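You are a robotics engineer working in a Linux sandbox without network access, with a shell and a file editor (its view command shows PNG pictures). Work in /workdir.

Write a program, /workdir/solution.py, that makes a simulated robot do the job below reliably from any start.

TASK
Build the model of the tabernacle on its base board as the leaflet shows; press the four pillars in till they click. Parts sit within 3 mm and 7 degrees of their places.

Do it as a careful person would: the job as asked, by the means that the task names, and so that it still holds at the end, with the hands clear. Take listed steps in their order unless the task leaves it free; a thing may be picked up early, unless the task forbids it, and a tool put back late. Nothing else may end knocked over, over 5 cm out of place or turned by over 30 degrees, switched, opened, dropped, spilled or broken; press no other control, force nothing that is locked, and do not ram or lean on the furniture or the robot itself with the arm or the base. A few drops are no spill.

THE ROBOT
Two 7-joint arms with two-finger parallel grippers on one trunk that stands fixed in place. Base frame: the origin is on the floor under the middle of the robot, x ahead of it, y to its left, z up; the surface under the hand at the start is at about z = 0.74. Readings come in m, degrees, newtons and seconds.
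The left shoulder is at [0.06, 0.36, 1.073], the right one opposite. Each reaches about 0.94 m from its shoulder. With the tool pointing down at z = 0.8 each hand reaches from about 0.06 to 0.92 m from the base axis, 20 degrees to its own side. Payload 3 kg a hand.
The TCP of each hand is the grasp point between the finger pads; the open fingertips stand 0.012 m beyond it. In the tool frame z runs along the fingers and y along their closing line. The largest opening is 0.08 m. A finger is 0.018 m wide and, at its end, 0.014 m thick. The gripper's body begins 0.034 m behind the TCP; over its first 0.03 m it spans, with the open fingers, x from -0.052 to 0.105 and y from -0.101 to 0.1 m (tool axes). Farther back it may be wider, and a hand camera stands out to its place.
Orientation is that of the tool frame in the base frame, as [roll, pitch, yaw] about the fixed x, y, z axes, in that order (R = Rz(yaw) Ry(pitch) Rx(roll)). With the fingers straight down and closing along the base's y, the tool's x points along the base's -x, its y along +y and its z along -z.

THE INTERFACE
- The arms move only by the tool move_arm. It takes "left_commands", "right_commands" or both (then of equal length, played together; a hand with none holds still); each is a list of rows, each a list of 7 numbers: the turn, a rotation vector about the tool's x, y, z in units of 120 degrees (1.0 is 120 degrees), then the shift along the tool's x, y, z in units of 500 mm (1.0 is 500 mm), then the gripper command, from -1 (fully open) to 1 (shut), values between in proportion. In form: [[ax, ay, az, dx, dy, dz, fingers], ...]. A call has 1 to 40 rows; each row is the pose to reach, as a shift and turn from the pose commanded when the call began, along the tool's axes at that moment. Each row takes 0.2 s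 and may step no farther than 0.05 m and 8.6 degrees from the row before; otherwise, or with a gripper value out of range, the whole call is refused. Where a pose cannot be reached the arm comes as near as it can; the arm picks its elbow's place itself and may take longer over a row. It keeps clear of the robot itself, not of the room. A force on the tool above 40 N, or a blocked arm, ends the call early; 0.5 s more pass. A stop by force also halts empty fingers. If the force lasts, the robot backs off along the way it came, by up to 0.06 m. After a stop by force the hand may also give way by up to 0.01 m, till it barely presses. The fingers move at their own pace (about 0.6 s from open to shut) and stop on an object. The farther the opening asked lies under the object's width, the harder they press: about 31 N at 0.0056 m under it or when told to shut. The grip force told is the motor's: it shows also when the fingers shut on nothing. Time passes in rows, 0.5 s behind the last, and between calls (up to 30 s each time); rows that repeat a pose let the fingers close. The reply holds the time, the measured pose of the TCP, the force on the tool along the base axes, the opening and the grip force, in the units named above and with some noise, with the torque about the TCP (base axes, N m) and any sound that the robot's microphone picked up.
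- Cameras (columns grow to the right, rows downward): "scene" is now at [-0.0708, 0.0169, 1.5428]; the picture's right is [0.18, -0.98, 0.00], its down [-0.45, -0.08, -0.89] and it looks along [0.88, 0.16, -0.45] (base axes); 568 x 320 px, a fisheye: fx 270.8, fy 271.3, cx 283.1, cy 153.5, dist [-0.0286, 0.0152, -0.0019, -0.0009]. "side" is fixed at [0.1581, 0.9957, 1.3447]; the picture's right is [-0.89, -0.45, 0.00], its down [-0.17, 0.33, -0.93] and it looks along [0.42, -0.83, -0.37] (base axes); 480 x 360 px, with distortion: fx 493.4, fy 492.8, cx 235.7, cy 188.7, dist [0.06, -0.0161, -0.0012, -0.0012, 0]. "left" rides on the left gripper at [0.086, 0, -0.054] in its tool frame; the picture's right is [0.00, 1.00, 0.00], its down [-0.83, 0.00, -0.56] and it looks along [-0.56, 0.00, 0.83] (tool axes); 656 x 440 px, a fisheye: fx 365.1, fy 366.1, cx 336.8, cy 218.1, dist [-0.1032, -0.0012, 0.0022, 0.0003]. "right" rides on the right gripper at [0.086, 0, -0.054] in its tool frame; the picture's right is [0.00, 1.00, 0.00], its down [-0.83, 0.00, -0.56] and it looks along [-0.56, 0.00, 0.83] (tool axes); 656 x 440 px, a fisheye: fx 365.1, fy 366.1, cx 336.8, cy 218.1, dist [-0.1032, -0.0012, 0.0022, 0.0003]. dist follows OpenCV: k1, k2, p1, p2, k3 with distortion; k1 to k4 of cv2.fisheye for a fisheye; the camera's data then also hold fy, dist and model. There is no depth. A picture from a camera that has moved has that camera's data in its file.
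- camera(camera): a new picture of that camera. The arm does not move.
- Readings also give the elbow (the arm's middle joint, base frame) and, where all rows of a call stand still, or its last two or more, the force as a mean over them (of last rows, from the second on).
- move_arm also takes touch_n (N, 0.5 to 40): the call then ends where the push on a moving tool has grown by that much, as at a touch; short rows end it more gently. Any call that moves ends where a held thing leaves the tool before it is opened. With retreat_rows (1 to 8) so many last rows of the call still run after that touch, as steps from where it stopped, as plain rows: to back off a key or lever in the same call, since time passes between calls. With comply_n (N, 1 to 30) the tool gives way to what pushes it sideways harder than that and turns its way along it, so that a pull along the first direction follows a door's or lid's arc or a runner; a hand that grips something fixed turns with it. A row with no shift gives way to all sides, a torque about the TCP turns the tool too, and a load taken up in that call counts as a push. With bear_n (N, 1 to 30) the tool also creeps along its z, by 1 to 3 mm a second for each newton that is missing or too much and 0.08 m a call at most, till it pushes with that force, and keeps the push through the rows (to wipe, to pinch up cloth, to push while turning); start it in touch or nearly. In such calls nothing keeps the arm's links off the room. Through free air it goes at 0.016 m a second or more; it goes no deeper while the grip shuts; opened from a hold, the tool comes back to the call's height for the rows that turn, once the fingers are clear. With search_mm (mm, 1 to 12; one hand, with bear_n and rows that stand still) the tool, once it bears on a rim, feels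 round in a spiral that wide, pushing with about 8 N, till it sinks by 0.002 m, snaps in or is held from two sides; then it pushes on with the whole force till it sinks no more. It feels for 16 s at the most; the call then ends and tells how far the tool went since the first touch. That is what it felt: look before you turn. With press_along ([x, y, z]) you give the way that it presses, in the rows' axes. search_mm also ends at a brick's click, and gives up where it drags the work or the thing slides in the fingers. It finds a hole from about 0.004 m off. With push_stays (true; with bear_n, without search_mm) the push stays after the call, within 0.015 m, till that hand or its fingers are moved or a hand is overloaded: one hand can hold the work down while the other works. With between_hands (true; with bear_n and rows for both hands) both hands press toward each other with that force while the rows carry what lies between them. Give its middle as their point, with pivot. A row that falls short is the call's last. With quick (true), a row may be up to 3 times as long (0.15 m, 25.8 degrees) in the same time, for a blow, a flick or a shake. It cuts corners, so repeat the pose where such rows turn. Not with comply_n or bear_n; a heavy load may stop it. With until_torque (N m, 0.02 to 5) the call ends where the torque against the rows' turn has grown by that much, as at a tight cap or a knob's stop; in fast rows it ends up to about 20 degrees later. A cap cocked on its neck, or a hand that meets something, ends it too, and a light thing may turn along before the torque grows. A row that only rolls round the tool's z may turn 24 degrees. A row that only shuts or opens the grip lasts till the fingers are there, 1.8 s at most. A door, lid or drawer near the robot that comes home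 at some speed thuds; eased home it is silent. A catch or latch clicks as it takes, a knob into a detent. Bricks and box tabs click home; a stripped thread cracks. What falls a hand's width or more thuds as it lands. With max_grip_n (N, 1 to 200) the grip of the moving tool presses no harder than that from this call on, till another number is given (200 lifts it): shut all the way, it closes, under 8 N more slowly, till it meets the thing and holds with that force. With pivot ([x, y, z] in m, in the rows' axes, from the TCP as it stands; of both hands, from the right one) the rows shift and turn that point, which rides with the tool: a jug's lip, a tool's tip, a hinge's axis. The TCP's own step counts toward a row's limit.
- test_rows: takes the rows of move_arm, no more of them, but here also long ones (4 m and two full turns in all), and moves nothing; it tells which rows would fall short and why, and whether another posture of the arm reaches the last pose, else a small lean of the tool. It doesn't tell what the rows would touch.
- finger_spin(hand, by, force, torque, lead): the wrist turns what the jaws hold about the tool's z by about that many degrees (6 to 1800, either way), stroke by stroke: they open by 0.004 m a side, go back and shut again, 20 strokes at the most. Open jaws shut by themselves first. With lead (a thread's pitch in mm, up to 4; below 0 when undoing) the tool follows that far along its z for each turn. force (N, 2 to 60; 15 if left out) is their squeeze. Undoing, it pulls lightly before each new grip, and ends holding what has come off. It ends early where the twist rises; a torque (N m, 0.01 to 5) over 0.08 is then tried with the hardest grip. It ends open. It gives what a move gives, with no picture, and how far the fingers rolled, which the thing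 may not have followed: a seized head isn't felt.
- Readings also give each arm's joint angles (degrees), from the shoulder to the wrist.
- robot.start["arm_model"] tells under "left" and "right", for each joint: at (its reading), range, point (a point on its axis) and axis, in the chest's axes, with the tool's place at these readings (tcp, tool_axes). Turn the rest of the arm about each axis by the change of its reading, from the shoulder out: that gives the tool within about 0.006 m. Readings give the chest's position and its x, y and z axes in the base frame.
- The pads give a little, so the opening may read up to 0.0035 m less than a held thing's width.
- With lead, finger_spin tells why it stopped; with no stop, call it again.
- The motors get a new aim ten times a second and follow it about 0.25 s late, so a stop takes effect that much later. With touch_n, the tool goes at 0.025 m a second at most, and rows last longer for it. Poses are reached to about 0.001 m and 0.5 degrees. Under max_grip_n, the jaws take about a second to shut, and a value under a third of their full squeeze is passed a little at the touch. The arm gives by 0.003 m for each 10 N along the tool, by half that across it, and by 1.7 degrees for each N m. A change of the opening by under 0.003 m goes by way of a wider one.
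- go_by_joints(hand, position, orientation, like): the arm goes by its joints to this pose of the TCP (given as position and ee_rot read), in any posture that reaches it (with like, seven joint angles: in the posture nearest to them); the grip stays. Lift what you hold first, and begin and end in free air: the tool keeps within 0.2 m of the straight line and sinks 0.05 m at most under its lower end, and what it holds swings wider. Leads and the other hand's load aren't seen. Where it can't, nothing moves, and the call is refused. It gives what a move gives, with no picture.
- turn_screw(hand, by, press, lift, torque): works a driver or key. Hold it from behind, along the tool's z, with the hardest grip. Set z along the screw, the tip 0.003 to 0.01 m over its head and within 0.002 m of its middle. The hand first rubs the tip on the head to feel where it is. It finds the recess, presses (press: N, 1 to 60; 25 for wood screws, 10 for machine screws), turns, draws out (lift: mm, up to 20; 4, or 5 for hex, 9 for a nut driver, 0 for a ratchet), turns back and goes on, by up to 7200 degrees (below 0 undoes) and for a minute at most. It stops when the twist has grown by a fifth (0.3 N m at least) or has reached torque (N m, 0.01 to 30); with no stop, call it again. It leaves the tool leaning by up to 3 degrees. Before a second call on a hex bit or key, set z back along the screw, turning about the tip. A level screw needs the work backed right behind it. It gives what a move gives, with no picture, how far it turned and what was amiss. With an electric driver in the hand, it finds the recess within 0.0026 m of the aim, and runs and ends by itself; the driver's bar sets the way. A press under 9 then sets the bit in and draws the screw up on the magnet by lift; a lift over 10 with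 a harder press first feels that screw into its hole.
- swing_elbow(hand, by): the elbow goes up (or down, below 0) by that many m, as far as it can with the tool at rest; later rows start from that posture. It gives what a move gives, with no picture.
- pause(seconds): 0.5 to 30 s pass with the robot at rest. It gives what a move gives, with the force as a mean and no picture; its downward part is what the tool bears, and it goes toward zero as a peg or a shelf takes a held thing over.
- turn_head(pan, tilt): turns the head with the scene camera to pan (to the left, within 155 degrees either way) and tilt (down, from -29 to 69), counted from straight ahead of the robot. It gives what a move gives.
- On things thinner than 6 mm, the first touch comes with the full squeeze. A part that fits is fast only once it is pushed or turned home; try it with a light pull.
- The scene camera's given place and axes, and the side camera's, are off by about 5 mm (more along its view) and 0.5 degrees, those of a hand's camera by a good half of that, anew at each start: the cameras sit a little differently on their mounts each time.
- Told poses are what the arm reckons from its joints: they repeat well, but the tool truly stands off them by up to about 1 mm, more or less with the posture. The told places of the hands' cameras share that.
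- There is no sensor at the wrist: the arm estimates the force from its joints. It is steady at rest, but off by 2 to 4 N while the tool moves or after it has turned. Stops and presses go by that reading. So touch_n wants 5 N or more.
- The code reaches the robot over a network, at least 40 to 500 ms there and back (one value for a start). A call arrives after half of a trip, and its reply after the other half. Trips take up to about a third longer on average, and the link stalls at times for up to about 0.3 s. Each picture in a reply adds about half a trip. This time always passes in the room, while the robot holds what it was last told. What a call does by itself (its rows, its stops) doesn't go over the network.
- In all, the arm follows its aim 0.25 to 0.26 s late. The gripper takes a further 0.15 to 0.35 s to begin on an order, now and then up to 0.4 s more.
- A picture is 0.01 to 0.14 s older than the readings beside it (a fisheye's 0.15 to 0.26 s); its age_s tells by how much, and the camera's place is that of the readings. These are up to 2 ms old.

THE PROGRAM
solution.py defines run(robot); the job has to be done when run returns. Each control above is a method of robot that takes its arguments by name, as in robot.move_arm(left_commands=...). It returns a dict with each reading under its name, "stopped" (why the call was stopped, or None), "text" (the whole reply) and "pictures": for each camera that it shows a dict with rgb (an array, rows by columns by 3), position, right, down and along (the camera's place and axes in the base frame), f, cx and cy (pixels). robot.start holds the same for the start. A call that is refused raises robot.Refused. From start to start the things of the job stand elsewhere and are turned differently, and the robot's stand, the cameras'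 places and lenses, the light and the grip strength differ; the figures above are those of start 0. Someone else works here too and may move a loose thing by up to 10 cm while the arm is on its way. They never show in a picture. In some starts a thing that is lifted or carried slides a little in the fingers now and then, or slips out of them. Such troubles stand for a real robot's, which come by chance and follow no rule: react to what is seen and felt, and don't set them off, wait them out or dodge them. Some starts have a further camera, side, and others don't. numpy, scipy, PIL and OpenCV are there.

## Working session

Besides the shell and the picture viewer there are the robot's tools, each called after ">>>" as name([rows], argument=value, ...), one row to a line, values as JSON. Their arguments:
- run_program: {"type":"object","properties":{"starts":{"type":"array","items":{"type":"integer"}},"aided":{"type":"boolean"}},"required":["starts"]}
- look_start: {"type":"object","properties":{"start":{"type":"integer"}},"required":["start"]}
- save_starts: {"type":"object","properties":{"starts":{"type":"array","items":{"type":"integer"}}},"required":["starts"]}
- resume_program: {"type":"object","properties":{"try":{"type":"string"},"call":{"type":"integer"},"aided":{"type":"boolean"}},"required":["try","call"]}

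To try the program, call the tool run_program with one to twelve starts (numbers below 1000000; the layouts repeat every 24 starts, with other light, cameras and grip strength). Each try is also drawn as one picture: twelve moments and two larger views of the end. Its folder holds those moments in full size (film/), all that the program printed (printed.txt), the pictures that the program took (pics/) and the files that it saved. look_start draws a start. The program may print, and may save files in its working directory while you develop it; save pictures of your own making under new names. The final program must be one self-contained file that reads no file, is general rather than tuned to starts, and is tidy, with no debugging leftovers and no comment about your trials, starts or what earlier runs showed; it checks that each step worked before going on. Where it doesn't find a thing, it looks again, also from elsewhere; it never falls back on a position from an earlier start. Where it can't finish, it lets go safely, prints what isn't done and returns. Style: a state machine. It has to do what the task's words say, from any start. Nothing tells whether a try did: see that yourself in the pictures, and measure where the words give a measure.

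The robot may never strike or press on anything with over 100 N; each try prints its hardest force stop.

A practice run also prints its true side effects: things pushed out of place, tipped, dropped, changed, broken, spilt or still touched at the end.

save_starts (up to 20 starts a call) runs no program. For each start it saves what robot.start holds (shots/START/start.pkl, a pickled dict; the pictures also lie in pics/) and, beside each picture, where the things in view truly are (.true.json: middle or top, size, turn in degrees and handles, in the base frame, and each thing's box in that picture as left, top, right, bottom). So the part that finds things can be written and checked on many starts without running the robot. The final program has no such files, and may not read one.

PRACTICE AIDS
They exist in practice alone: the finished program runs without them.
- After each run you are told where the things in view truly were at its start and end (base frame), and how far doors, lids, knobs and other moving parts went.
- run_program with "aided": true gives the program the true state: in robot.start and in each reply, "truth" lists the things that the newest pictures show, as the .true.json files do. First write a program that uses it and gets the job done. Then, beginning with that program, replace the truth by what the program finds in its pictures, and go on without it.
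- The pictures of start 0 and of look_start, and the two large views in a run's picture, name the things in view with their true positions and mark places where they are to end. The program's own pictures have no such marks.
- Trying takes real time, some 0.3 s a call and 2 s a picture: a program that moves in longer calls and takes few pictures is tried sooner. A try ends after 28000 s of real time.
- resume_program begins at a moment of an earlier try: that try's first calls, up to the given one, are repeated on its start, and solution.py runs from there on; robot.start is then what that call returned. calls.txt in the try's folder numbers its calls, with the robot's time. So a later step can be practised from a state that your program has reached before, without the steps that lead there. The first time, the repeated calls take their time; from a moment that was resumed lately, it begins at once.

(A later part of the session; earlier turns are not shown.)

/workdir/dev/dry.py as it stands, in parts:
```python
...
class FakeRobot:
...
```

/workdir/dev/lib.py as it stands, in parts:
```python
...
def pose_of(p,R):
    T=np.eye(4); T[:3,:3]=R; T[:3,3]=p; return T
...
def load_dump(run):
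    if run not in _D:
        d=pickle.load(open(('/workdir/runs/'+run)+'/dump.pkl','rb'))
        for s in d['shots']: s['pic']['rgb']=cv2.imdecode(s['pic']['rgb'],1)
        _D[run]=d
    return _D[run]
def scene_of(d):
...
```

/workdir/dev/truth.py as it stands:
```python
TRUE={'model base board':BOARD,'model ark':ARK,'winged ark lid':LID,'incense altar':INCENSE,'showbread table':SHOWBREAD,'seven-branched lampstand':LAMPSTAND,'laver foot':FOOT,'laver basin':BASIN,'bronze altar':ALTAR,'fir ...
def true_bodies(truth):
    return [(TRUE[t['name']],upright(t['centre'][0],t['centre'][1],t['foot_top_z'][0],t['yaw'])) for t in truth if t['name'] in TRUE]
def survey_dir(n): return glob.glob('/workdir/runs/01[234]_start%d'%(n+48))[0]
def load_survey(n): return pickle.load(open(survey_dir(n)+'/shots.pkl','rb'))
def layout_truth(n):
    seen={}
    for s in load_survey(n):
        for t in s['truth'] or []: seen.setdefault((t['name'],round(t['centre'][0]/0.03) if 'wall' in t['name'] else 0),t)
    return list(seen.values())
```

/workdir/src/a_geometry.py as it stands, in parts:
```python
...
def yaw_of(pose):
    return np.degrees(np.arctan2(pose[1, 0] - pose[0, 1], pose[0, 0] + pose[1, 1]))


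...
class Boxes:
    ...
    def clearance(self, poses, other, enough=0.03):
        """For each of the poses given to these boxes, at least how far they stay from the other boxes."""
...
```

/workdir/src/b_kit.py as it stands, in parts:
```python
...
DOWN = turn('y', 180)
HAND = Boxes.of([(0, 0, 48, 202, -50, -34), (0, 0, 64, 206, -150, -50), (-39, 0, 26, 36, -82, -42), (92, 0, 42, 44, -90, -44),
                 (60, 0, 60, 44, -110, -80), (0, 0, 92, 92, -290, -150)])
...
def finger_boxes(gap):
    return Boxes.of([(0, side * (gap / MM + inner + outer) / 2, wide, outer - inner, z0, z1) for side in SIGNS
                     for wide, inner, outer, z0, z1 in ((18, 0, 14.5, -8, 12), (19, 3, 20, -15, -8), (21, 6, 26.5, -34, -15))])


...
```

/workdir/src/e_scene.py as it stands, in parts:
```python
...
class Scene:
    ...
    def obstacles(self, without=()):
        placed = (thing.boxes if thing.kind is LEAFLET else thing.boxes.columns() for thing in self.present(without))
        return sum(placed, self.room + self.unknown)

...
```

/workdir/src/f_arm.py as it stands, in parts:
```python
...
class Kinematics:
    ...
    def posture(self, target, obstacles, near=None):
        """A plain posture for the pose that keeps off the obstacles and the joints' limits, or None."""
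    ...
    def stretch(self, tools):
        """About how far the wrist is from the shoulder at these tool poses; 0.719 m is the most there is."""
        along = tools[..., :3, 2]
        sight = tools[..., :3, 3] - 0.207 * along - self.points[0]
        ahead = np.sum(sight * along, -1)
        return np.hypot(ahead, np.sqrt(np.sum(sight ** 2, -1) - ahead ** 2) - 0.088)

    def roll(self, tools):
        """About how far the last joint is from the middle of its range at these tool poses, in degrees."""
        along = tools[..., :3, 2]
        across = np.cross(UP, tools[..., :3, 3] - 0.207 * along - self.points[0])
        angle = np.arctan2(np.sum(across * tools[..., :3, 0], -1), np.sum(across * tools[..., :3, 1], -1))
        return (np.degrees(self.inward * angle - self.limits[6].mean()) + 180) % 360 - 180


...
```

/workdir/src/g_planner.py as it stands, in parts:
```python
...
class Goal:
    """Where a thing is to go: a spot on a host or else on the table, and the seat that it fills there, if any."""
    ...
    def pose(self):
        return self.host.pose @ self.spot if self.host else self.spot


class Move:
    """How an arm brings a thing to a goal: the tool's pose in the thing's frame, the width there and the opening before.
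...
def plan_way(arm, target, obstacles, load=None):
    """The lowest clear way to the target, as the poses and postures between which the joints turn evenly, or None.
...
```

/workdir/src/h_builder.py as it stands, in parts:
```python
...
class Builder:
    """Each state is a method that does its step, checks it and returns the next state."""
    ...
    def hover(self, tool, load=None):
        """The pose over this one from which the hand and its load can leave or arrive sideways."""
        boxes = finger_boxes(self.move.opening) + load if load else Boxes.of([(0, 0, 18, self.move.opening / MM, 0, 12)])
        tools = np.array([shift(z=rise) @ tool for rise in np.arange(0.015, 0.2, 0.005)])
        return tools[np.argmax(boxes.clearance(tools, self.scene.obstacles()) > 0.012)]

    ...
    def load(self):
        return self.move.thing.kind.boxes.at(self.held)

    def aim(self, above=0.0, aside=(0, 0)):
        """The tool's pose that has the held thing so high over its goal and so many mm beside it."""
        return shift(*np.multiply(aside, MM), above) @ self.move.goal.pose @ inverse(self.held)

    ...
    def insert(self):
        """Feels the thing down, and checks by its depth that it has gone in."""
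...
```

```bash
cd /workdir; cat src/g_planner.py; cat dev/wrap.py dev/build.py
```

```text
# ---------------------------------------------------------------- choosing grips and ways

RELEASE = 8 * MM


@functools.lru_cache(maxsize=None)
def grips_of(kind, rough):
    """The tool's poses in a kind's frame that hold it and otherwise keep off it, with their widths and their costs.

    Rough grips take it from any side and also askew. They do for fetching it out of a corner, not for fitting it in.
    """
    grips = [(spot_on(*point, direction - 90), width * MM, 0.0) for point, direction, width in kind.grips]
    for direction, (roll, z) in itertools.product(range(0, 180, 10), kind.rough if rough else ()):
        centre = spot_on(0, 0, z, direction - 90) @ turn('x', roll)
        near = [solid.corners for solid in kind.shape.solids if -6 < solid.corners[:, 2].max() / MM - z]
        grips.append((centre, np.ptp(apply(inverse(centre), np.concatenate(near))[:, 1]), 4.0 + abs(roll) / 6))
    rows = []
    for centre, width, cost in grips:
        orbit = np.array([centre @ turn('y', tilt) @ DOWN @ turn('z', flip) @ shift(z=-PAD_POINT)
                          for tilt in np.arange(0, 360, 5) for flip in (0, 180)])
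        free = HAND.clearance(orbit, kind.boxes) > 3 * MM
        free &= finger_boxes(width + RELEASE).clearance(orbit, kind.boxes) > 0.3 * MM
        rows += [(pose, width, cost) for pose in orbit[free]]
    return tuple(np.array(column) for column in zip(*rows))


def crowding(clearance, least, ample):
    """A cost that grows as a clearance (in m) falls from ample to least (in mm), and is endless below that."""
    return np.where(clearance < least * MM, np.inf, ((ample - clearance / MM) / (ample - least)).clip(0) ** 2)


def hand_cost(tools, gaps, obstacles):
    """How cramped the hand is at each pose, with the fingers at each gap."""
    gaps = np.ceil(gaps / (2 * MM)) * 2 * MM
    rows = np.c_[tools.reshape(-1, 16), gaps].round(5)
    _, first, back = np.unique(rows, axis=0, return_index=True, return_inverse=True)
    tools, gaps = tools[first], gaps[first]
    cost = 3 * crowding(HAND.clearance(tools, obstacles), 3, 16)
    for gap in np.unique(gaps[np.isfinite(cost)]):
        some = np.isfinite(cost) & (gaps == gap)
        cost[some] += 1.5 * crowding(finger_boxes(gap).clearance(tools[some], obstacles), 1, 6)
    return cost[back.ravel()]


def reach_cost(arm, tools):
    """How awkward each pose is for the arm."""
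    slant = np.degrees(np.arccos(np.clip(-tools[..., 2, 2], -1, 1)))
    wound = (np.abs(arm.kinematics.roll(tools)) - 135).clip(0)
    return (2 * crowding(0.719 - arm.kinematics.stretch(tools), 6, 50) + np.where(slant > 80, np.inf, (slant / 30) ** 2)
            + (wound / 25) ** 2)


class Goal:
    """Where a thing is to go: a spot on a host or else on the table, and the seat that it fills there, if any."""

    def __init__(self, spot, host=None, seat=None):
        self.spot, self.host, self.seat = spot, host, seat

    @property
    def pose(self):
        return self.host.pose @ self.spot if self.host else self.spot


class Move:
    """How an arm brings a thing to a goal: the tool's pose in the thing's frame, the width there and the opening before.

    If the move slides, the thing stays in its stand and serves as a handle to slide that stand over the table.
    """

    def __init__(self, arm, thing, goal, grip, width, opening, cost):
        self.arm, self.thing, self.goal, self.grip, self.width, self.opening = arm, thing, goal, grip, width, opening
        self.cost, self.slides = cost, False


def cheapest(moves):
    return min(filter(None, moves), key=lambda move: move.cost, default=None)


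def plan_move(arms, thing, goals, obstacles, later_obstacles=None, rough=False):
    """The best way for one of the arms to bring the thing from where it is to one of the goals, or None."""
    later_obstacles = later_obstacles or obstacles
    grips, widths, extras = grips_of(thing.kind, rough)
    picks, places = thing.pose @ grips, np.array([goal.pose for goal in goals])[:, None] @ grips
    costs = np.array([reach_cost(arm, picks) + reach_cost(arm, places) for arm in arms]) + extras
    some = np.isfinite(costs).any((0, 1))
    if not some.any():
        return None
    openings = np.minimum(widths + np.array([[22], [14], [8]]) * MM, WIDEST)
    entries = np.full(openings.shape, np.inf)
    entries[:, some] = [hand_cost(picks[some], gaps[some], obstacles) + extra for gaps, extra in zip(openings, (0, 0.3, 1))]
    costs += entries.min(0)
    some = np.isfinite(costs).any(0)
    if not some.any():
        return None
    costs[:, some] += hand_cost(places[some], np.broadcast_to(widths + RELEASE, some.shape)[some], later_obstacles)
    costs += [0.3 * ((arm.kinematics.roll(picks) - arm.kinematics.roll(places)) / 180) ** 2 for arm in arms]
    known = {}

    def reachable(arm, tool, boxes):
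        key = (arm, tool.round(4).tobytes())
        if key not in known:
            known[key] = arm.kinematics.posture(tool, boxes) is not None
        return known[key]

    for index in np.argsort(costs, axis=None):
        side, goal, grip = np.unravel_index(index, costs.shape)
        if np.isinf(costs.flat[index]) or len(known) > 60:
            return None
        if reachable(arms[side], places[goal, grip], later_obstacles) and reachable(arms[side], picks[grip], obstacles):
            return Move(arms[side], thing, goals[goal], grips[grip], widths[grip], openings[entries[:, grip].argmin(), grip],
                        costs.flat[index])
    return None


class Planner:
    """Chooses the next move toward filling a seat: the part's own, or one that first brings it near or makes room."""

    EASY, EXTRA, HOPELESS = 4.5, 2.5, 40.0

    def __init__(self, scene, arms):
        self.scene, self.arms = scene, arms

    def plan(self, thing, goals, rough=False):
        return plan_move(self.arms, thing, goals, self.scene.obstacles(self.scene.riders(thing)), rough=rough)

    def fingertip_over(self, point):
        """The arm and the tool's pose that best have the end of one shut finger at the point."""
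        tools = np.array([upright(*point, yaw) @ turn('y', tilt) @ DOWN @ shift(0, 7 * MM, -FINGERTIP)
                          for yaw in range(0, 360, 15) for tilt in (0, -7, 7, -14, 14)])
        obstacles = self.scene.obstacles()
        costs = [reach_cost(arm, tools) + 3 * crowding(HAND.clearance(tools, obstacles), 3, 16) for arm in self.arms]
        for index in np.argsort(costs, axis=None)[:min(30, np.isfinite(costs).sum())]:
            arm, tool = self.arms[index // len(tools)], tools[index % len(tools)]
            if arm.kinematics.posture(tool, obstacles) is not None:
                return arm, tool
        return None, None

    def draw_near(self, kind):
        """The first move for sliding the board or the rack toward the robot, if that gains much."""
        stand = self.scene.one(kind)
        poses = [pose for pose in self.berths(stand) if stand.pose[0, 3] - pose[0, 3] > 0.015]
        return next(filter(None, (self.slide(stand, pose) for pose in poses)), None)

    def push_home(self):
        """The first move for bringing the rack back to where it stood."""
        rack = self.scene.one(RACK)
        way = apply(inverse(rack.pose), rack.home[:3, 3])[0]
        return self.slide(rack, rack.pose @ shift(way)) if abs(way) > 0.02 else None

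    def next_move(self, seat):
        cost, move = self.difficulty(seat)
        if cost > self.EASY + self.EXTRA:
            for thing, pose, first in self.rearrangements(seat):
                if first.cost < cost:
                    with self.scene.supposing(thing, pose):
                        after = self.difficulty(seat)[0] + first.cost
                    cost, move = (after, first) if after < cost else (cost, move)
        return move

    def difficulty(self, seat):
        """What it costs to fill the seat as things stand, and the first move for it; without one, how far from possible it is."""
        host = self.scene.one(seat.host)
        goals = [Goal(seat.spot @ turn('z', yaw), host, seat) for yaw in np.arange(0, 360, 360 / seat.kind.turns)]
        parts = [thing for thing in self.scene.present() if thing.kind is seat.kind and not thing.seat]
        move = cheapest(self.plan(thing, goals) for thing in parts)
        if not move or move.cost > self.EASY:
            move = cheapest([move] + [self.detour(thing, goals) for thing in parts if thing.kind in FURNITURE])
        if move:
            return move.cost, move
        taken = cheapest(self.plan(thing, [Goal(thing.pose)], True) for thing in parts)
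        with self.scene.supposing(parts[0], goals[0].pose):
            put = self.plan(parts[0], goals[:1])
        return self.HOPELESS + sum(end.cost if end else self.HOPELESS for end in (taken, put)), None

    def free_spots(self, thing, lane=None):
        """A few roomy places on the table's front where the thing can stand for a while."""
        scene = self.scene
        others = sum((other.boxes for other in scene.present([thing])), lane or Boxes.of([]))
        grid = np.mgrid[scene.low[0] + 0.04:scene.low[0] + 0.3:0.015, scene.low[1] + 0.12:scene.high[1] - 0.04:0.015].reshape(2, -1).T
        low, high = (others.distance(np.c_[grid, np.full(len(grid), scene.top + z)]) for z in (0.008, 0.08))
        score = 3 * low.clip(0, 0.06) + high.clip(0, 0.12) - 0.25 * np.linalg.norm(grid - (scene.low[0] + 0.06, 0), axis=1)
        score[low < thing.kind.shape.radius + 0.008] = -np.inf
        spots = []
        while len(spots) < 3 and np.isfinite(score.max()):
            spots.append(grid[score.argmax()])
            score[np.linalg.norm(grid - spots[-1], axis=1) < 0.07] = -np.inf
        return spots

    def set_aside(self, thing, spot):
        yaws = yaw_of(self.scene.one(BOARD).pose) + np.arange(0, 360, max(45, 180 / thing.kind.turns))
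        return self.plan(thing, [Goal(upright(*spot, self.scene.top, yaw)) for yaw in yaws], True)

    def detour(self, thing, goals):
        """A move that sets the thing down where it can be gripped anew, at the cost of both moves."""
        moves = []
        for spot in self.free_spots(thing):
            first = self.set_aside(thing, spot)
            if first:
                with self.scene.supposing(thing, first.goal.pose):
                    second = self.plan(thing, goals)
                if second:
                    first.cost += second.cost + self.EXTRA * (1 + thing.detours)
                    moves.append(first)
        return cheapest(moves)

    def rearrangements(self, seat):
        """Changes that may make room, each as a thing, its new pose and the first move toward that."""
        scene = self.scene
        parts = [thing.pose[:2, 3] for thing in scene.present() if thing.kind is seat.kind and not thing.seat]
        for thing in scene.present():
            if thing.kind in FURNITURE and not thing.host and 0 < min(np.linalg.norm(thing.pose[:2, 3] - parts, axis=1)) < 0.13:
                move = self.clear_away(thing)
                if move:
                    yield thing, move.goal.pose, move
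        for stand in (scene.one(BOARD), scene.one(RACK), scene.one(HOLDER)):
            for pose in self.berths(stand):
                move = self.slide(stand, pose)
                if move:
                    yield stand, pose, move

    def clear_away(self, thing, lane=None):
        move = cheapest(self.set_aside(thing, spot) for spot in self.free_spots(thing, lane))
        if move:
            move.cost = 0.3 * move.cost + self.EXTRA * (1 + thing.detours)
        return move

    def berths(self, stand):
        """Poses to which a stand may slide. The board and the holder stay near their homes; the rack is pushed back later."""
        place = stand.pose[:3, 3]
        if stand.kind is RACK:
            foremost = min([thing.pose[0, 3] for thing in self.scene.riders(stand)[1:]] + [place[0] + 0.01])
            most = (foremost - self.scene.low[0] - 0.05) / stand.pose[0, 0]
            ways = np.r_[np.arange(-most, -0.015, 0.04), np.arange(0.06, self.scene.low[0] + 0.37 - place[0], 0.06)]
            aims = [stand.pose @ shift(way) for way in ways]
        elif stand.kind is BOARD:
            aims = [shift(*stand.home[:2, 3] + (-0.042, 0) - place[:2]) @ stand.pose]
        else:
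            ways = [apply(turn('z', yaw), unit((thing.pose[:3, 3] - place) * (1, 1, 0)))
                    for thing in self.scene.riders(stand) if thing is not stand for yaw in (-15, 15)]
            aims = [shift(*0.042 * way) @ stand.pose for way in ways]
            aims = [aim for aim in aims if apart(aim, stand.home)[0] < 0.044]
        fixed = [thing for thing in self.scene.present(self.scene.riders(stand)) if thing.host or thing.kind not in FURNITURE]
        poses = []
        for aim in aims:
            lane = self.lane(stand, aim)
            room = [boxes.clearance(np.eye(4), sum((thing.boxes for thing in fixed), Boxes.of([])))[0] for boxes in lane]
            clear = np.cumprod((np.array(room) > min(0.004, room[0] - 0.5 * MM))).sum() - 1
            pose = shift(*(aim[:3, 3] - place) * clear / (len(lane) - 1)) @ stand.pose
            if self.scene.inside(pose[:3, 3], 0.035) and all(apart(pose, other)[0] > 0.012 for other in poses + [stand.pose]):
                poses.append(pose)
        return poses

    def lane(self, stand, pose):
        """The boxes of a stand and its load at each step of a straight slide to the pose."""
        boxes, way = sum((thing.boxes for thing in self.scene.riders(stand)), Boxes.of([])), pose[:3, 3] - stand.pose[:3, 3]
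        return [boxes.at(shift(*part * way)) for part in np.linspace(0, 1, 15)]

    def slide(self, stand, pose):
        """The first move for sliding a stand to the pose: the slide itself, or taking a small part out of its lane."""
        scene, way = self.scene, pose[:3, 3] - stand.pose[:3, 3]
        lane = sum(self.lane(stand, pose)[1:], Boxes.of([]))
        loose = [thing for thing in scene.present() if thing.kind in FURNITURE and not thing.host]
        clearing = [self.clear_away(thing, lane) for thing in loose if thing.boxes.clearance(np.eye(4), lane)[0] < 0.004]
        if not all(clearing):
            return None
        gone, moves = [move.thing for move in clearing], []
        for handle in self.handles(stand, way):
            with scene.supposing(stand, pose):
                goal, later = Goal(handle.pose), scene.obstacles([handle] + gone)
            move = plan_move(self.arms, handle, [goal], scene.obstacles([handle] + gone), later)
            if move:
                tools = [shift(*part * way) @ handle.pose @ move.grip for part in np.linspace(0, 1, 12)]
                hand = HAND + finger_boxes(move.opening)
                if hand.clearance(tools, scene.obstacles(scene.riders(stand) + gone)).min() > 2 * MM:
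                    move.slides, move.cost = True, 0.3 * move.cost + self.EXTRA + 3 * np.linalg.norm(way)
                    moves.append(move)
        if not moves:
            return None
        first = clearing[0] if clearing else cheapest(moves)
        first.cost = cheapest(moves).cost + sum(move.cost for move in clearing)
        return first

    def handles(self, stand, way):
        """By what a stand can be slid this way without turning much."""
        loads = [thing for thing in self.scene.riders(stand) if thing is not stand]
        if stand.kind is HOLDER:
            return [thing for thing in loads if unit((thing.pose - stand.pose)[:2, 3]) @ unit(way[:2]) > 0.9]
        if stand.kind is RACK and loads:
            return sorted(loads, key=lambda thing: thing.pose[0, 3])[:2]
        return [stand]


def plan_way(arm, target, obstacles, load=None):
    """The lowest clear way to the target, as the poses and postures between which the joints turn evenly, or None.

    The load is the boxes of what the hand holds, in the tool's frame.
    """
    kinematics, hand = arm.kinematics, HAND + finger_boxes(max(arm.gap, arm.opening))
    hand = hand + load if load else hand
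    end = kinematics.posture(target, obstacles, arm.joints)
    if end is None:
        return None
    ends = np.array([arm.pose, target])
    needed = max(1e-4, min(0.012, hand.clearance(ends, obstacles).min() - MM))

    def stop_near(pose, joints):
        found = kinematics.solve(pose, joints[None], any_roll=True)
        return (kinematics.forward(found)[0][0], found[0]) if len(found) else None

    def connect(a, b, splits=2):
        """The stops after a that lead to b; a stretch that strays from the straight line is split."""
        joints = a[1] + np.linspace(0, 1, 7 + 2 * int(np.abs(b[1] - a[1]).max() / 0.08))[:, None] * (b[1] - a[1])
        tools = kinematics.forward(joints)[0]
        strays = tools[:, :3, 3] - np.linspace(tools[0, :3, 3], tools[-1, :3, 3], len(tools))
        if np.linalg.norm(strays, axis=1).max() > 0.05 or np.abs(strays[:, 2]).max() > 0.02:
            half = len(tools) // 2
            middle = splits and stop_near(shift(*-strays[half]) @ tools[half], joints[half])
            first = middle and connect(a, middle, splits - 1)
            second = first and connect(middle, b, splits - 1)
            return first + second if second else None
        clear = hand.clearance(tools, obstacles).min() > needed and kinematics.clearance(joints, obstacles).min() > 0.008
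        return [b] if clear else None

    for rise, inset in sorted(itertools.product((0, 0.025, 0.05, 0.08, 0.12, 0.17, 0.23), (0, 0.06, 0.14)), key=sum):
        height, branches = ends[:, 2, 3].min() + rise, [[(arm.pose, arm.joints)], [(target, end)]]
        for branch in branches:
            pose = branch[0][0]
            raised = shift(z=max(0, height - pose[2, 3])) @ pose
            for via in (raised, shift(*inset * unit(np.array([0.5, -0.15, pose[2, 3]]) - pose[:3, 3])) @ raised):
                if branch[-1] and apart(via, branch[-1][0])[0] > 5 * MM:
                    branch.append(stop_near(via, branch[-1][1]))
        stops, way = branches[0] + branches[1][::-1], []
        for a, b in zip(stops, stops[1:]):
            stretch = a and b and connect(a, b)
            if not stretch:
                break
            way += stretch
        else:
            return way
    return None


# ======== dev wrapper ========
import pickle, time, traceback, io, sys
np.set_printoptions(precision=1, suppress=True, linewidth=200)
_LOG=open('log.txt','w'); _SHOTS=[]; _B=[]; _CALLS=[0]; _T=[0]; _TRUTH=[None]
_KINDS={k.name:k for k in (BOARD,RACK,HOLDER,LEAFLET,PILLAR)+FURNITURE+PANELS}
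def log(*a): print(*a,file=_LOG,flush=True)
def _snap_scene(b):
    sc=b.scene; T=sc.things
    return dict(low=sc.low,high=sc.high,room=(sc.room.frames,sc.room.halves),things=[(t.kind.name,t.pose,T.index(t.host) if t.host else None,b.seats.index(t.seat) if t.seat else None,t.home,t.detours) for t in T],
        mounts=[a.mount for a in b.arms],bal=[list(a.balances) for a in b.arms],prep=list(b.preparations),held=b.held,open=[a.opening for a in b.arms],
        move=b.move and dict(thing=T.index(b.move.thing),grip=b.move.grip,goal=b.move.goal.pose,side=b.move.arm.side))
class _Robot:
    def __init__(s,r): s._r=r; s.start=r.start; s.Refused=r.Refused
    def __getattr__(s,name):
        f=getattr(s._r,name)
        def g(**kw):
            _CALLS[0]+=1
            try: rep=f(**kw)
            except s.Refused as e: log('   REFUSED',name,e); raise
            _T[0]=rep.get('t',_T[0])
            if name=='camera':
                _TRUTH[0]=rep.get('truth'); b=_B[0]; a=[a for a in b.arms if a.side==kw['camera']][0]
                _SHOTS.append(dict(call=_CALLS[0],side=a.side,pic=rep['pictures'][a.side],p=a.pose[:3,3],R=a.pose[:3,:3],gap=a.gap,truth=rep.get('truth'),state=_snap_scene(b),tag=b._state))
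                log('   pic',len(_SHOTS)-1,'call',_CALLS[0])
            heard=[l for l in rep.get('text','').splitlines() if l.startswith('heard')]
            if rep.get('stopped') or heard: log('   call',_CALLS[0],name,'stopped:',(rep.get('stopped') or '')[:90],*heard)
            return rep
        return g
_Fit=Fit
class Fit(_Fit):
    def __init__(s,views,body,others,spread,reach,frame=None):
        _Fit.__init__(s,views,body,others,spread,reach,frame)
        name=[k for k,v in _KINDS.items() if v.shape is body.shape]
        log('   fit',name[0] if name else '?','hand' if frame is not None else '','r%.0f q%.2f'%(reach,s.quality),s.six[:3]*1e3,s.six[3:6],'n%d'%sum(o.worth.sum() for o in s.outlines))
_locate=locate
def locate(*a):
    m=_locate(*a); log('   locate share %.2f'%m.share); return m
_cal=calibrate
def calibrate(*a):
    r=_cal(*a); log('   calibrate',len(a[0]),six_of(r[0])*[1e3,1e3,1e3,1,1,1],'z %.1f q %.2f'%(r[1][2,3]*1e3,r[2])); return r
_feel=Arm.feel
def _f(s,*a,**k):
    r=_feel(s,*a,**k); b=_B[0]
    if b.held is not None: log('   feel ->',(s.pose@b.held-b.move.goal.pose)[:3,3]*1e3,'F',s.force,'gap %.1f'%(s.gap*1e3))
    return r
Arm.feel=_f
_shut=Arm.shut
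def _s(s,l,w):
    r=_shut(s,l,w); log('   shut %.1f for %.1f'%(s.gap*1e3,w*1e3)); return r
Arm.shut=_s
_step=Arm.step
def _st(s,target,*a,**k):
    d0=six_of(inverse(target)@s.pose); r=_step(s,target,*a,**k); d=six_of(inverse(target)@s.pose)
    if r and not k: _STEPS.append((_CALLS[0],d0,d))
    return r
Arm.step=_st; _STEPS=[]
_CKPT={}
def _wrap(name):
    f=getattr(Builder,name)
    def g(s):
        s._state=name; t0=time.process_time()
        if name=='choose': _CKPT[_CALLS[0]]=_snap_scene(s)
        m=s.move
        log('%s call %d t %.0f'%(name.upper(),_CALLS[0],_T[0]))
        r=f(s)
        if name=='choose' and s.move:
            m=s.move; T=m.thing.pose@m.grip
            log('  => %s %s %s cost %.1f slant %.0f open %.0f/%.0f at %s to %s (%.0fs)'%(m.arm.side,m.thing.kind.name,'SLIDE' if m.slides else 'seat' if m.goal.seat else 'ASIDE',m.cost,np.degrees(np.arccos(min(1,-T[2,2]))),m.width*1e3,m.opening*1e3,m.thing.pose[:3,3]*1e3,m.goal.pose[:3,3]*1e3,time.process_time()-t0))
        return r
    setattr(Builder,name,g)
for _st in State: _wrap(_st.value)
_setback=Builder.setback
def _sb(s,what,state): log('SETBACK',what); print('[%d]'%_CALLS[0],end=' '); return _setback(s,what,state)
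Builder.setback=_sb
def _restore(b,d):
    sc=b.scene; sc.low,sc.high=d['low'],d['high']; sc.room=Boxes(*d['room']); sc.unknown=Boxes.of([])
    c=np.round(sc.room.frames[0,:3,3]*1e3,3); h=sc.room.halves[0]*1e3
    sc.table=Body(Shape(block(c[0],c[1],2*h[0],2*h[1],c[2]-h[2],c[2]+h[2],'table'),1.0),np.eye(4))
    sc.things[:]=[Thing(_KINDS[t[0]],t[1]) for t in d['things']]
    for t,(k,p,h,s,home,det) in zip(sc.things,d['things']):
        t.host=None if h is None else sc.things[h]; t.seat=None if s is None else b.seats[s]; t.home=home; t.detours=det
    for a,m,bal,o in zip(b.arms,d['mounts'],d['bal'],d['open']): a.mount,a.balances,a.opening=m,bal,o
    b.preparations={k:v for k,v in b.preparations.items() if k in d['prep']}
def run(robot):
    b=Builder(_Robot(robot)); _B.append(b); t0=time.time()
    if RESUME:
        import base64
        _CALLS[0]=RESUME[0]; _restore(b,pickle.loads(base64.b64decode(RESUME[1]))); b.survey=lambda: State.CHOOSE
    try: b.run()
    except Exception: print(traceback.format_exc()[-1500:]); log(traceback.format_exc())
    finally:
        for s in _SHOTS: s['pic']=dict(s['pic'],rgb=cv2.imencode('.png',np.asarray(s['pic']['rgb']))[1])
        pickle.dump(dict(shots=_SHOTS,ckpt=_CKPT,steps=_STEPS,end=_snap_scene(b)),open('dump.pkl','wb'))
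        print('calls %d sim %.0f s real %.0f s open seats %d'%(_CALLS[0],_T[0],time.time()-t0,len(b.open_seats())))
# build.py [dev [run call [experiment.py]]]
import sys,glob,pickle,base64
src=''.join(open(f).read() for f in sorted(glob.glob('/workdir/src/*.py')))
if len(sys.argv)>1:
    res=None
    if len(sys.argv)>3:
        d=pickle.load(open('/workdir/runs/'+sys.argv[2]+'/dump.pkl','rb'))['ckpt']; c=max(k for k in d if k<=int(sys.argv[3]))
        res=(c,base64.b64encode(pickle.dumps(d[c])).decode()); print('resume at call',c)
    src+='\nRESUME=%r\n'%(res,)+open('/workdir/dev/wrap.py').read()
    if len(sys.argv)>4: src+='\n'+open(sys.argv[4]).read()+'\nBuilder.run=experiment\n'
open('/workdir/solution.py','w').write(src); compile(src,'s','exec')
```

```bash
cd /workdir; cat dev/t25.py | head -60; cat dev/lg.py; ls runs | tail -15; grep -n "REFUSED" runs/023*/log.txt | cut -c1-400; cat dev/t11.py; cat dev/t16.py
```

```text
import sys; sys.path.insert(0,'dev')
from lib import *
np.set_printoptions(precision=2)
E={}
for run in sys.argv[1:]:
  D=load_dump(run)
  for i,s in enumerate(D['shots']):
    st=s['state']
    if not st['move'] or not s['truth'] or s['tag'] not in('carry','align','check'): continue
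    sc=scene_of(st); th=sc.things[st['move']['thing']]
    if 'wall' not in th.kind.name: continue
    v=shot_view(run,i); N=v.tool@inverse(st['move']['grip']) if st['held'] is not None else th.pose
    c=[t for t in s['truth'] if TRUE.get(t['name']) is th.kind]; b=[t for t in s['truth'] if t['name']=='model base board']
    if not c or not b: continue
    t=min(c,key=lambda t:np.linalg.norm(np.array(t['centre'])-N[:3,3])); b=b[0]; B=sc.one(BOARD); spot=inverse(B.pose)@st['move']['goal']
    sc.confirm([v],B,3,[Body(th.kind.shape,N)] if st['held'] is not None else [])
    yb=b['yaw']; yb+=180*round((yaw_of(B.pose)-yb)/180); TB=upright(*b['centre'][:2],0.74,yb); eb=(B.pose@spot-TB@spot)[:3,3]
    if st['held'] is None: N=B.pose@spot
    if s['tag']=='align': N=v.tool@H
    P,q=by_planks(v,Body(th.kind.shape,N),sc.bodies([th]),*((-3,18) if st['held'] is not None else (-12,2))); H=inverse(v.tool)@P
    R=N[:3,:3].T*np.sign(N[:3,0]@v.tool[:3,0]); R[2]=N[:3,2]; cen=np.array([0,0,0.038])
    if abs((R@(apply(P,cen)-t['centre']-eb))[::2]).max()>1.6e-3: print(run[9:],i,s['side'][0],s['tag'],th.kind.name[:5],'est-true',(R@(apply(P,cen)-t['centre'])*1e3).round(1),'board',(R@eb*1e3).round(1),'tilt %.1f/%d'%(lean_of(P),t['tilt']),'%.1f'%q)
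    E.setdefault((th.kind.name,s['tag']),[]).append(np.r_[R@(apply(P,cen)-t['centre']-eb)*1e3,R@(apply(N,cen)-t['centre']-eb)*1e3,q])
for k,A in sorted(E.items()): A=np.array(A); print(k,len(A),'med',np.median(A,0),'sd',A.std(0))
# lg.py run [from_call] [to_call] [mode]: compact log. mode s = summary, f = full
import sys,glob,re
f=('/workdir/runs/'+sys.argv[1])+'/log.txt'
a=int(sys.argv[2]) if len(sys.argv)>2 else 0; b=int(sys.argv[3]) if len(sys.argv)>3 else 10**9; mode=sys.argv[4] if len(sys.argv)>4 else 's'
call=0; out=''
def sq(l): return re.sub(r'\s+',' ',l).replace('[ ','[').replace(' ]',']').replace('-0. ','0 ').replace('0. ','0 ').replace('-0.]','0]').replace('0.]','0]').strip()
for l in open(f):
    l=l.rstrip(); m=re.match(r'([A-Z_]+) call (\d+)',l)
    if m: call=int(m.group(2))
    if not a<=call<=b: continue
    if 'changed by as much' in l and 'heard' not in l: continue
    l=re.sub(r'stopped: stopped in row.*?(heard|$)',lambda m:('touch ' if 'changed by' in m.group(0) else m.group(0)[9:90]+' ')+m.group(1),l)
    if mode=='f':
        if m: out+='\n'+m.group(1)+' %d'%call
        elif l.startswith('   pic'): out+=' |p'+l.split()[1]
        else: out+=' '+sq(l).replace('fit ','').replace('base board','B')+';'
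    else:
        if '=>' in l: w=sq(l); out+='\n%d '%call+re.sub(r' open.*','',w[3:])
        elif 'feel' in l: out+=' '+sq(l)[8:].split(' F')[0]
        elif 'SETBACK' in l or 'REFUSED' in l or 'Error' in l: out+=' !!'+sq(l)
        elif 'heard' in l or 'stopped' in l: out+=' <'+sq(l).replace('move_arm ','').replace('stopped: ','')+'>'
        elif m and m.group(1) in('SEARCH','RECOVER','INSPECT'): out+=' '+m.group(1)+str(call)
print(out)
018_start4
019_start4
020_start4
021_start4
022_start4
023_start72
023_start73
023_start74
023_start75
023_start77
023_start79
023_start80
023_start81
023_start82
023_start83
runs/023_start74/log.txt:680:   REFUSED go_by_joints it found no way there; nothing moved
import sys; sys.path.insert(0,'dev')
from dry import *
for run,n in (('018_start1',1),('018_start2',2),('018_start15',15)):
    D=load_dump(run); st=D['end']; sc=scene_of(st); r=FakeRobot(n); b=Builder(r); b.scene=sc
    m=st['move']; arm=b.right if m['side']=='right' else b.left; th=sc.things[m['thing']]
    ck=D['ckpt'][max(D['ckpt'])]; P0=ck['things'][m['thing']][1]
    b.move=Move(arm,th,Goal(m['goal']),m['grip'],0.014,0.036,0); b.held=st['held']; arm.gap=0.013; arm.opening=0
    obs=sc.obstacles(); A=b.hover(P0@m['grip'],b.load()); B=b.hover(b.aim(),b.load())
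    arm.pose=A; arm.joints=arm.kinematics.posture(A,obs)
    print(run,A[:3,3],B[:3,3],'aim',b.aim()[:3,3],'yaw',yaw_of(A@DOWN),yaw_of(B@DOWN),'stretch',arm.kinematics.stretch(np.array([A,B,b.aim()])),np.degrees(arm.joints).round(), arm.kinematics.posture(B,obs,arm.joints))
    print(plan_way(arm,B,obs,b.load()) is not None, len(arm.kinematics.solve(B,arm.kinematics.SEEDS)))
import sys; sys.path.insert(0,'dev')
from dry import *
import lib
src=open('src/g_planner.py').read(); src=src[src.index('def plan_way'):]
src=src.replace("        return (bulge <","        print('   bulge %.2f dip %.3f hand %.3f arm %.3f'%(bulge,places[:, 2].min()-places[[0, -1], 2].min(),hand.clearance(tools, obstacles).min(),kinematics.clearance(joints, obstacles).min()))\n        return (bulge <").replace("        way = branches","        print(inset,rise,[len(b) for b in branches],needed)\n        way = branches")
exec(src)
for run,n in (('018_start15',15),):
    D=load_dump(run); st=D['end']; sc=scene_of(st); r=FakeRobot(n); b=Builder(r); b.scene=sc
    m=st['move']; arm=b.right if m['side']=='right' else b.left; th=sc.things[m['thing']]
    ck=D['ckpt'][max(D['ckpt'])]; P0=ck['things'][m['thing']][1]
    b.move=Move(arm,th,Goal(m['goal']),m['grip'],0.014,0.036,0); b.held=st['held']; arm.gap=0.013; arm.opening=0
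    obs=sc.obstacles(); A=b.hover(P0@m['grip'],b.load()); B=b.hover(b.aim(),b.load())
    arm.pose=A; arm.joints=arm.kinematics.posture(A,obs); print(sc.low)
    plan_way(arm,B,obs,b.load())
```

```bash
cd /workdir; cat dev/lib.py; cat dev/ed.py; grep -n "out of reach" -B12 runs/023_start72/log.txt | cut -c1-200 | head -60
```

```text
import glob,pickle,os,time
_root=os.path.dirname(os.path.dirname(os.path.abspath(__file__)))
for _f in sorted(glob.glob(_root+'/src/*.py')): exec(compile(open(_f).read(),_f,'exec'))
np.set_printoptions(precision=3, suppress=True, linewidth=200)
def pose_of(p,R):
    T=np.eye(4); T[:3,:3]=R; T[:3,3]=p; return T
def view_of(s,mount=np.eye(4),bal=1): return View(s["side"],s["pic"],pose_of(s["p"],s["R"]),s.get("gap",0.08),mount,bal)
def draw(view,outs,poses,sc=2.5,crop=None,gain=1.2):
    im=np.clip(view.rgb*gain,0,255).astype(np.uint8)[...,::-1]
    x0,y0=0,0
    if crop is not None:
        x0,y0,x1,y1=crop; im=cv2.copyMakeBorder(im,300,300,300,300,0)[y0+300:y1+300,x0+300:x1+300]
    im=cv2.resize(im,None,fx=sc,fy=sc,interpolation=cv2.INTER_CUBIC)
    for o,P in zip(outs,poses):
        if not len(o.index): continue
        px=view.project(apply(P,o.points)); m=o.misses(inverse(view.pose)@P)
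        for p,w,mm in zip(px,o.weight,m):
            c=(0,255,0) if (w>0 and abs(mm)<1) else (0,0,255)
            cv2.circle(im,tuple(int(round(v*16)) for v in (p-[x0,y0]+0.5)*sc-0.5),16,c,-1,cv2.LINE_AA,4)
    return im
def tile(ims,cols):
    h=max(i.shape[0] for i in ims); w=max(i.shape[1] for i in ims); rows=-(-len(ims)//cols)
    M=np.zeros((rows*h,cols*w,3),np.uint8)
    for k,i in enumerate(ims): M[(k//cols)*h:(k//cols)*h+i.shape[0],(k%cols)*w:(k%cols)*w+i.shape[1]]=i
    return M
def repoint(solids,origin):
    # sample points of a re-dimensioned shape
    E=[[(a,b) for a,b,*_ in s.edges()] for s in solids]
    A=np.array([E[int(i)][int(n)][0] for i,n,_ in origin]); B=np.array([E[int(i)][int(n)][1] for i,n,_ in origin])
    return A+(B-A)*origin[:,2:3]
exec(open(_root+'/dev/truth.py').read())
KINDS={k.name:k for k in (BOARD,RACK,HOLDER,LEAFLET,PILLAR)+FURNITURE+PANELS}
_D={}
def load_dump(run):
    if run not in _D:
        d=pickle.load(open(('/workdir/runs/'+run)+'/dump.pkl','rb'))
        for s in d['shots']: s['pic']['rgb']=cv2.imdecode(s['pic']['rgb'],1)
        _D[run]=d
    return _D[run]
def scene_of(d):
    sc=Scene(); seats=leaflet_seats()
    if d['low'] is None: return sc
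    sc.low,sc.high=d['low'],d['high']; sc.room=Boxes(*d['room']); sc.unknown=Boxes.of([])
    c=sc.room.frames[0,:3,3]*1e3; h=sc.room.halves[0]*1e3
    sc.table=Body(Shape(block(c[0],c[1],2*h[0],2*h[1],c[2]-h[2],c[2]+h[2],'table'),1.0),np.eye(4))
    sc.things[:]=[Thing(KINDS[t[0]],t[1]) for t in d['things']]
    for t,(k,p,h,s,home,det) in zip(sc.things,d['things']):
        t.host=None if h is None else sc.things[h]; t.seat=None if s is None else seats[s]; t.home=home; t.detours=det
    return sc
def shot_view(run,i):
    D=load_dump(run); s=D['shots'][i]; k=0 if s['side']=='right' else 1
    return view_of(s,D['end']['mounts'][k],np.median(D['end']['bal'][k] or [np.ones(3)],0))
_M=pickle.load(open('/workdir/dev/mounts.pkl','rb')) if os.path.exists('/workdir/dev/mounts.pkl') else {}
def shot_view(run,i):
    D=load_dump(run); s=D['shots'][i]; k=0 if s['side']=='right' else 1
    return view_of(s,_M.get(run,D['end']['mounts'])[k],np.median(D['end']['bal'][k] or [np.ones(3)],0))
def sub(path,a,b,cnt=1):
    path='/workdir/'+(path if '/' in path else __import__('glob').glob('/workdir/src/'+path+'*')[0][9:])
    s=open(path).read(); assert a in s,(path,a); open(path,'w').write(s.replace(a,b,cnt))
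110-SLIDE call 160 t 268
111-   pic 30 call 165
112-   fit panel rack  r7 q0.60 [ 2.2 -0.5 -0. ] [ 0.  -0.  -0.5] n221
113-   fit panel rack  r4 q0.60 [ 2.2 -0.5 -0. ] [ 0.  -0.  -0.5] n221
114-   fit panel rack  r13 q0.60 [ 2.2 -0.5 -0. ] [ 0.  -0.  -0.5] n221
115-CHOOSE call 165 t 275
116-  => left laver foot ASIDE cost 11.0 slant 35 open 18/40 at [931. 254. 740.] to [567.  31. 740.] (17s)
117-APPROACH call 165 t 275
118-   pic 31 call 171
119-   locate share 0.57
120-   fit laver foot  r2 q0.70 [-0.6  0.3  0.1] [ 0.  -0.  -0.5] n85
121-GRASP call 171 t 300
122:SETBACK a move ended early: the pose is out of reach
123-RECOVER call 175 t 305
124-SEARCH call 177 t 309
125-   pic 32 call 180
126-   locate share 0.61
127-CHOOSE call 180 t 311
128-  => left laver foot ASIDE cost 11.5 slant 35 open 18/40 at [929. 254. 740.] to [567.  31. 740.] (17s)
129-APPROACH call 180 t 311
130-   pic 33 call 184
131-   locate share 0.59
132-   fit laver foot  r2 q0.69 [-0.4  0.3  0.1] [ 0.   0.  -0.1] n90
133-GRASP call 184 t 332
134:SETBACK a move ended early: the pose is out of reach
```

```bash
cd /workdir; cat dev/dry.py | head -70; sed -n 170,176p runs/023_start72/calls.txt | cut -c1-600; sed -n 770,774p runs/023_start74/calls.txt | cut -c1-700
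```

```text
import sys; sys.path.insert(0,'dev')
from lib import *
KINDS={k.name:k for k in (BOARD,RACK,HOLDER,LEAFLET,PILLAR)+FURNITURE+PANELS}
class FakeRobot:
    def __init__(s,n): s.start=pickle.load(open('shots/%d/start.pkl'%n,'rb'))
def load_scene(n):
    d=pickle.load(open('dev/scene%d.pkl'%n,'rb')); sc=Scene(); sc.low,sc.high=d['low'],d['high']; sc.room=Boxes(*d['room']); sc.unknown=Boxes.of([])
    for k,p,h in d['things']: sc.things.append(Thing(KINDS[k],p,sc.one(KINDS[h]) if h else None))
    r=FakeRobot(n); return sc,[Arm(r,'right'),Arm(r,'left')]
def slant(T): return np.degrees(np.arccos(-T[2,2].clip(-1,1)))
def short(k): return {FOOT:'foot',BASIN:'basin',LID:'lid',ALTAR:'altar',GRATE:'grate',BOARD:'BOARD',RACK:'RACK',HOLDER:'HOLDER'}.get(k,k.name[:4].strip())
def enact(sc,m):
    t=m.thing
    if m.slides:
        d=(m.goal.pose-t.pose)[:3,3]; sc.move(t.root,shift(*d)@t.root.pose); return '[%s %.0f,%.0f]'%(short(t.root.kind),d[0]*1e3,d[1]*1e3)
    s='%s%.0f/%.0f'%(m.arm.side[0],slant(t.pose@m.grip),m.cost)
    t.pose,t.host,t.seat=m.goal.pose,m.goal.host,m.goal.seat
    if not t.seat: t.detours+=1; return '(%s %s)'%(short(t.kind),s)
    return s
if __name__=='__main__':
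  for n in eval(sys.argv[1]):
    sc,arms=load_scene(n); out='%2d'%n; t0=time.time(); P=Planner(sc,arms); prep={4:BOARD,5:RACK}
    for seat in leaflet_seats():
        if seat.step in prep:
            m=P.draw_near(prep.pop(seat.step))
            if m: out+=' '+enact(sc,m)
        for k in range(7):
            m=P.next_move(seat)
            if m is None or k==6:
                t=[t for t in sc.all(seat.kind) if t.seat is None][0]; out+=' NO:'+short(seat.kind)
                host=sc.one(seat.host); t.pose,t.host,t.seat=host.pose@seat.spot,host,seat; break
            out+=' '+enact(sc,m)
            if m.thing.seat is seat: break
    r=sc.one(RACK)
    if apart(r.pose,r.home)[0]>0.03:
        m=P.push_home(); out+=' '+(enact(sc,m) if m else 'NO:restore')
    print(out,'%.0fs'%(time.time()-t0),flush=True)
170 300.4 s pause
171 300.5 s camera
172 301.6 s move_arm
173 303.4 s move_arm
174 304.4 s move_arm
175 305.4 s move_arm
176 307.0 s move_arm
770 1042.9 s move_arm
771 1044.1 s go_by_joints
772 1046.5 s go_by_joints
773 1048.1 s go_by_joints
774 1050.4 s go_by_joints
```

```bash
cd /workdir; export OMP_NUM_THREADS=1 OPENBLAS_NUM_THREADS=1; cat > dev/t28.py <<'EOF'
import sys; sys.path.insert(0,'dev')
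from dry import *
D=load_dump('023_start72'); r=FakeRobot(0); b=Builder(r)
for c,d0,d in D['steps']:
    if 171<c<195: print(c,d0*[1e3,1e3,1e3,1,1,1],d*[1e3,1e3,1e3,1,1,1])
for i in (31,33,35,36):
    s=D['shots'][i]; st=s['state']; sc=scene_of(st); th=sc.things[st['move']['thing']]; T=th.pose@st['move']['grip']; H=pose_of(s['p'],s['R'])
    k=b.left.kinematics
    print(i,s['tag'],k.stretch(np.array([T,H])),k.roll(T),np.degrees(k.posture(T,sc.obstacles([th]))), T[:3,3], T[:3,2])
print(np.degrees(k.limits).T)
EOF
python3 dev/t28.py; python3 dev/lg.py 023_start74 740 790 f | cut -c1-500;  python3 dev/lg.py 023_start79 0 2000 s | tail -5 | cut -c1-500
```

```text
172 [ 1.957  0.49   1.37   0.135 -0.201 -0.354] [ 0.291  0.109  0.082  0.094  0.299 -0.434]
173 [ 23.415   0.102 -32.941   0.094   0.299  -0.434] [ 4.873 -0.807 -3.686  0.19   0.599  0.135]
174 [ 4.873 -0.807 -3.686  0.19   0.599  0.135] [ 2.115 -0.395 -1.833 -0.309 -0.002  0.138]
175 [ 2.115 -0.395 -1.833 -0.309 -0.002  0.138] [ 3.46  -0.203 -2.356  0.378  0.098 -0.272]
176 [-34.5     0.171  49.089   0.      0.      0.   ] [-10.327   0.942   8.262  -0.199  -0.797   0.58 ]
185 [ 0.237  0.511  0.166 -0.065 -0.193  0.082] [ 0.375 -0.389  0.14   0.123  0.307 -0.327]
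186 [ 23.525  -0.393 -32.93    0.123   0.307  -0.327] [ 5.788 -0.293 -4.454 -0.192  0.607 -0.162]
187 [ 5.788 -0.293 -4.454 -0.192  0.607 -0.162] [ 3.928 -0.492 -1.972 -0.022 -0.093  0.164]
188 [ 3.928 -0.492 -1.972 -0.022 -0.093  0.164] [ 5.151  0.608 -4.412 -0.134  0.707 -0.243]
189 [-35.012  -0.255  48.724   0.      0.      0.   ] [-14.369   1.022  11.599   0.155  -1.2     0.49 ]
31 approach [0.711 0.701] -128.37548906449535 [  11.63    81.99    -9.123   44.414    4.641   19.386 -170.757] [0.927 0.254 0.758] [ 0.574  0.    -0.819]
33 approach [0.709 0.699] -128.3578958272707 [  10.095   80.771   -6.007   46.35    -1.07    18.432 -168.116] [0.925 0.254 0.758] [ 0.574  0.    -0.819]
35 approach [0.709 0.699] -128.3578958272707 [  10.095   80.771   -6.007   46.35    -1.07    18.432 -168.116] [0.925 0.254 0.758] [ 0.574  0.    -0.819]
36 grasp [0.708 0.709] -128.11377591704803 [  10.254   80.491   -6.265   46.878   -1.075   18.238 -167.688] [0.924 0.254 0.758] [ 0.573  0.003 -0.819]
[[-160.562  -95.562 -160.562    9.438 -160.562  -29.562 -205.562]
 [ 160.562   95.562  160.562  170.562  160.562  175.562  115.562]]

INSERT 745 feel -> [0.8 -1. 1.5] F [-1.4 -0.2 0.1] gap 4.3;
RELEASE 751
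CHECK 753 |p126 B r2 q0.79 [-0.2 -0.2 0.2] [0 0 0] n251; long wall r2 q0.69 [0 -1. 0.1] [-0.5 0.4 0.2] n83;
CHOOSE 755 => right red screen seat cost 6.6 slant 25 open 14/22 at [757.3 82.6 746.5] to [778.4 -257.3 774.4] (0s);
APPROACH 755 |p127 panel rack r5 q0.95 [-0.5 0.4 0] [0.1 0 -0.2] n492; red screen r5 q0.88 [0.3 0 -0.1] [0.4 0 0.2] n142;
GRASP 761 |p128 panel rack r2 q0.94 [0.3 -0.3 0.1] [0 0 0] n387; red screen r2 q0.86 [0.1 0 -0.1] [-0.1 0 -0.1] n105; shut 13.3 for 14.0;
CARRY 769 REFUSED go_by_joints it found no way there; nothing moved; SETBACK a move ended early: it found no way there; nothing moved;
RECOVER 772
FINISH 772
312 right ark seat cost 0.0 slant 0 [0.6 0.5 0.1]
345 right lampstand seat cost 0.0 slant 0 [-0.1 0.7 -0.4]
378 right fire grate seat cost 0.7 slant 0 [0.6 0.1 0.2]
409 right pillar SLIDE cost 2.6 slant 5
425 right laver basin ASIDE cost 9.8 slant 15 !!SETBACK a move ended early: no clear way to the goal RECOVER442
```

```bash
cd /workdir; export OMP_NUM_THREADS=1 OPENBLAS_NUM_THREADS=1; sed -n 765,772p runs/023_start74/calls.txt; cat > dev/t29.py <<'EOF'
import sys; sys.path.insert(0,'dev')
from dry import *
for run,n in (('023_start74',2),('023_start79',7)):
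    D=load_dump(run); st=D['end']; sc=scene_of(st); r=FakeRobot(n); b=Builder(r); b.scene=sc
    m=st['move']; arm=b.right if m['side']=='right' else b.left; th=sc.things[m['thing']]
    s=D['shots'][-1]; P0=s['state']['things'][m['thing']][1]
    b.move=Move(arm,th,Goal(m['goal']),m['grip'],0.014,0.022 if n==2 else 0.04,0); b.held=st['held']; arm.gap=0.013 if n==2 else 0.03; arm.opening=0
    obs=sc.obstacles(); A=b.hover(P0@m['grip'],b.load()); B=b.hover(b.aim(),b.load())
    arm.pose=A; arm.joints=arm.kinematics.posture(A,obs)
    print(run,A[:3,3],B[:3,3],'aim',b.aim()[:3,3],'yaw',yaw_of(A@DOWN),yaw_of(B@DOWN),'stretch',arm.kinematics.stretch(np.array([A,B,b.aim()])),np.degrees(arm.joints).round(), arm.kinematics.posture(B,obs,arm.joints))
    w=plan_way(arm,B,obs,b.load())
    hand=HAND+finger_boxes(arm.gap)+b.load()
    print('clear',hand.clearance(np.array([A,B]),obs),arm.kinematics.clearance(arm.joints[None],obs), sc.low)
    for p,j in w or []: print('  ',p[:3,3],yaw_of(p@DOWN),np.degrees(j).round())
EOF
python3 dev/t29.py; grep -o "right_joint angles[^]]*]" -r runs/023_start74/*.txt | tail -3; ls runs/023_start74
```

```text
765 1036.1 s camera
766 1037.4 s move_arm
767 1038.5 s move_arm
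768 1039.5 s move_arm
769 1041.4 s move_arm
770 1042.9 s move_arm
771 1044.1 s go_by_joints
772 1046.5 s go_by_joints
023_start74 [0.758 0.08  0.846] [ 0.775 -0.257  0.934] aim [ 0.775 -0.257  0.844] yaw -84.05862393769559 -178.11217687152129 stretch [0.707 0.556 0.561] [ 19.  69.  20.  48.   7.  56. 106.] [ 0.248  0.53  -0.11   1.849 -0.003  0.33  -3.006]
clear [0.014 0.013] [0.132] [ 0.572 -0.641]
   [0.758 0.08  0.966] -84.06262133975919 [ 18.  60.  20.  47.   7.  66. 109.]
   [ 0.775 -0.257  0.966] -178.11215364614898 [  14.   27.   -7.  106.   -0.   22. -172.]
   [ 0.775 -0.257  0.934] -178.11217687152129 [  14.   30.   -6.  106.   -0.   19. -172.]
023_start79 [ 0.704 -0.588  0.776] [0.625 0.068 0.776] aim [0.625 0.068 0.761] yaw -112.01790827315334 -20.067238898432052 stretch [0.607 0.604 0.606] [ 11.  55. -33.  92.  17.  43.  89.] [ 0.95   0.886 -0.311  1.623  0.009  0.539  1.107]
clear [-0.     0.015] [0.079] [ 0.527 -0.638]
calls.txt
dump.pkl
film
film.png
log.txt
pics
printed.txt
solution.py
```

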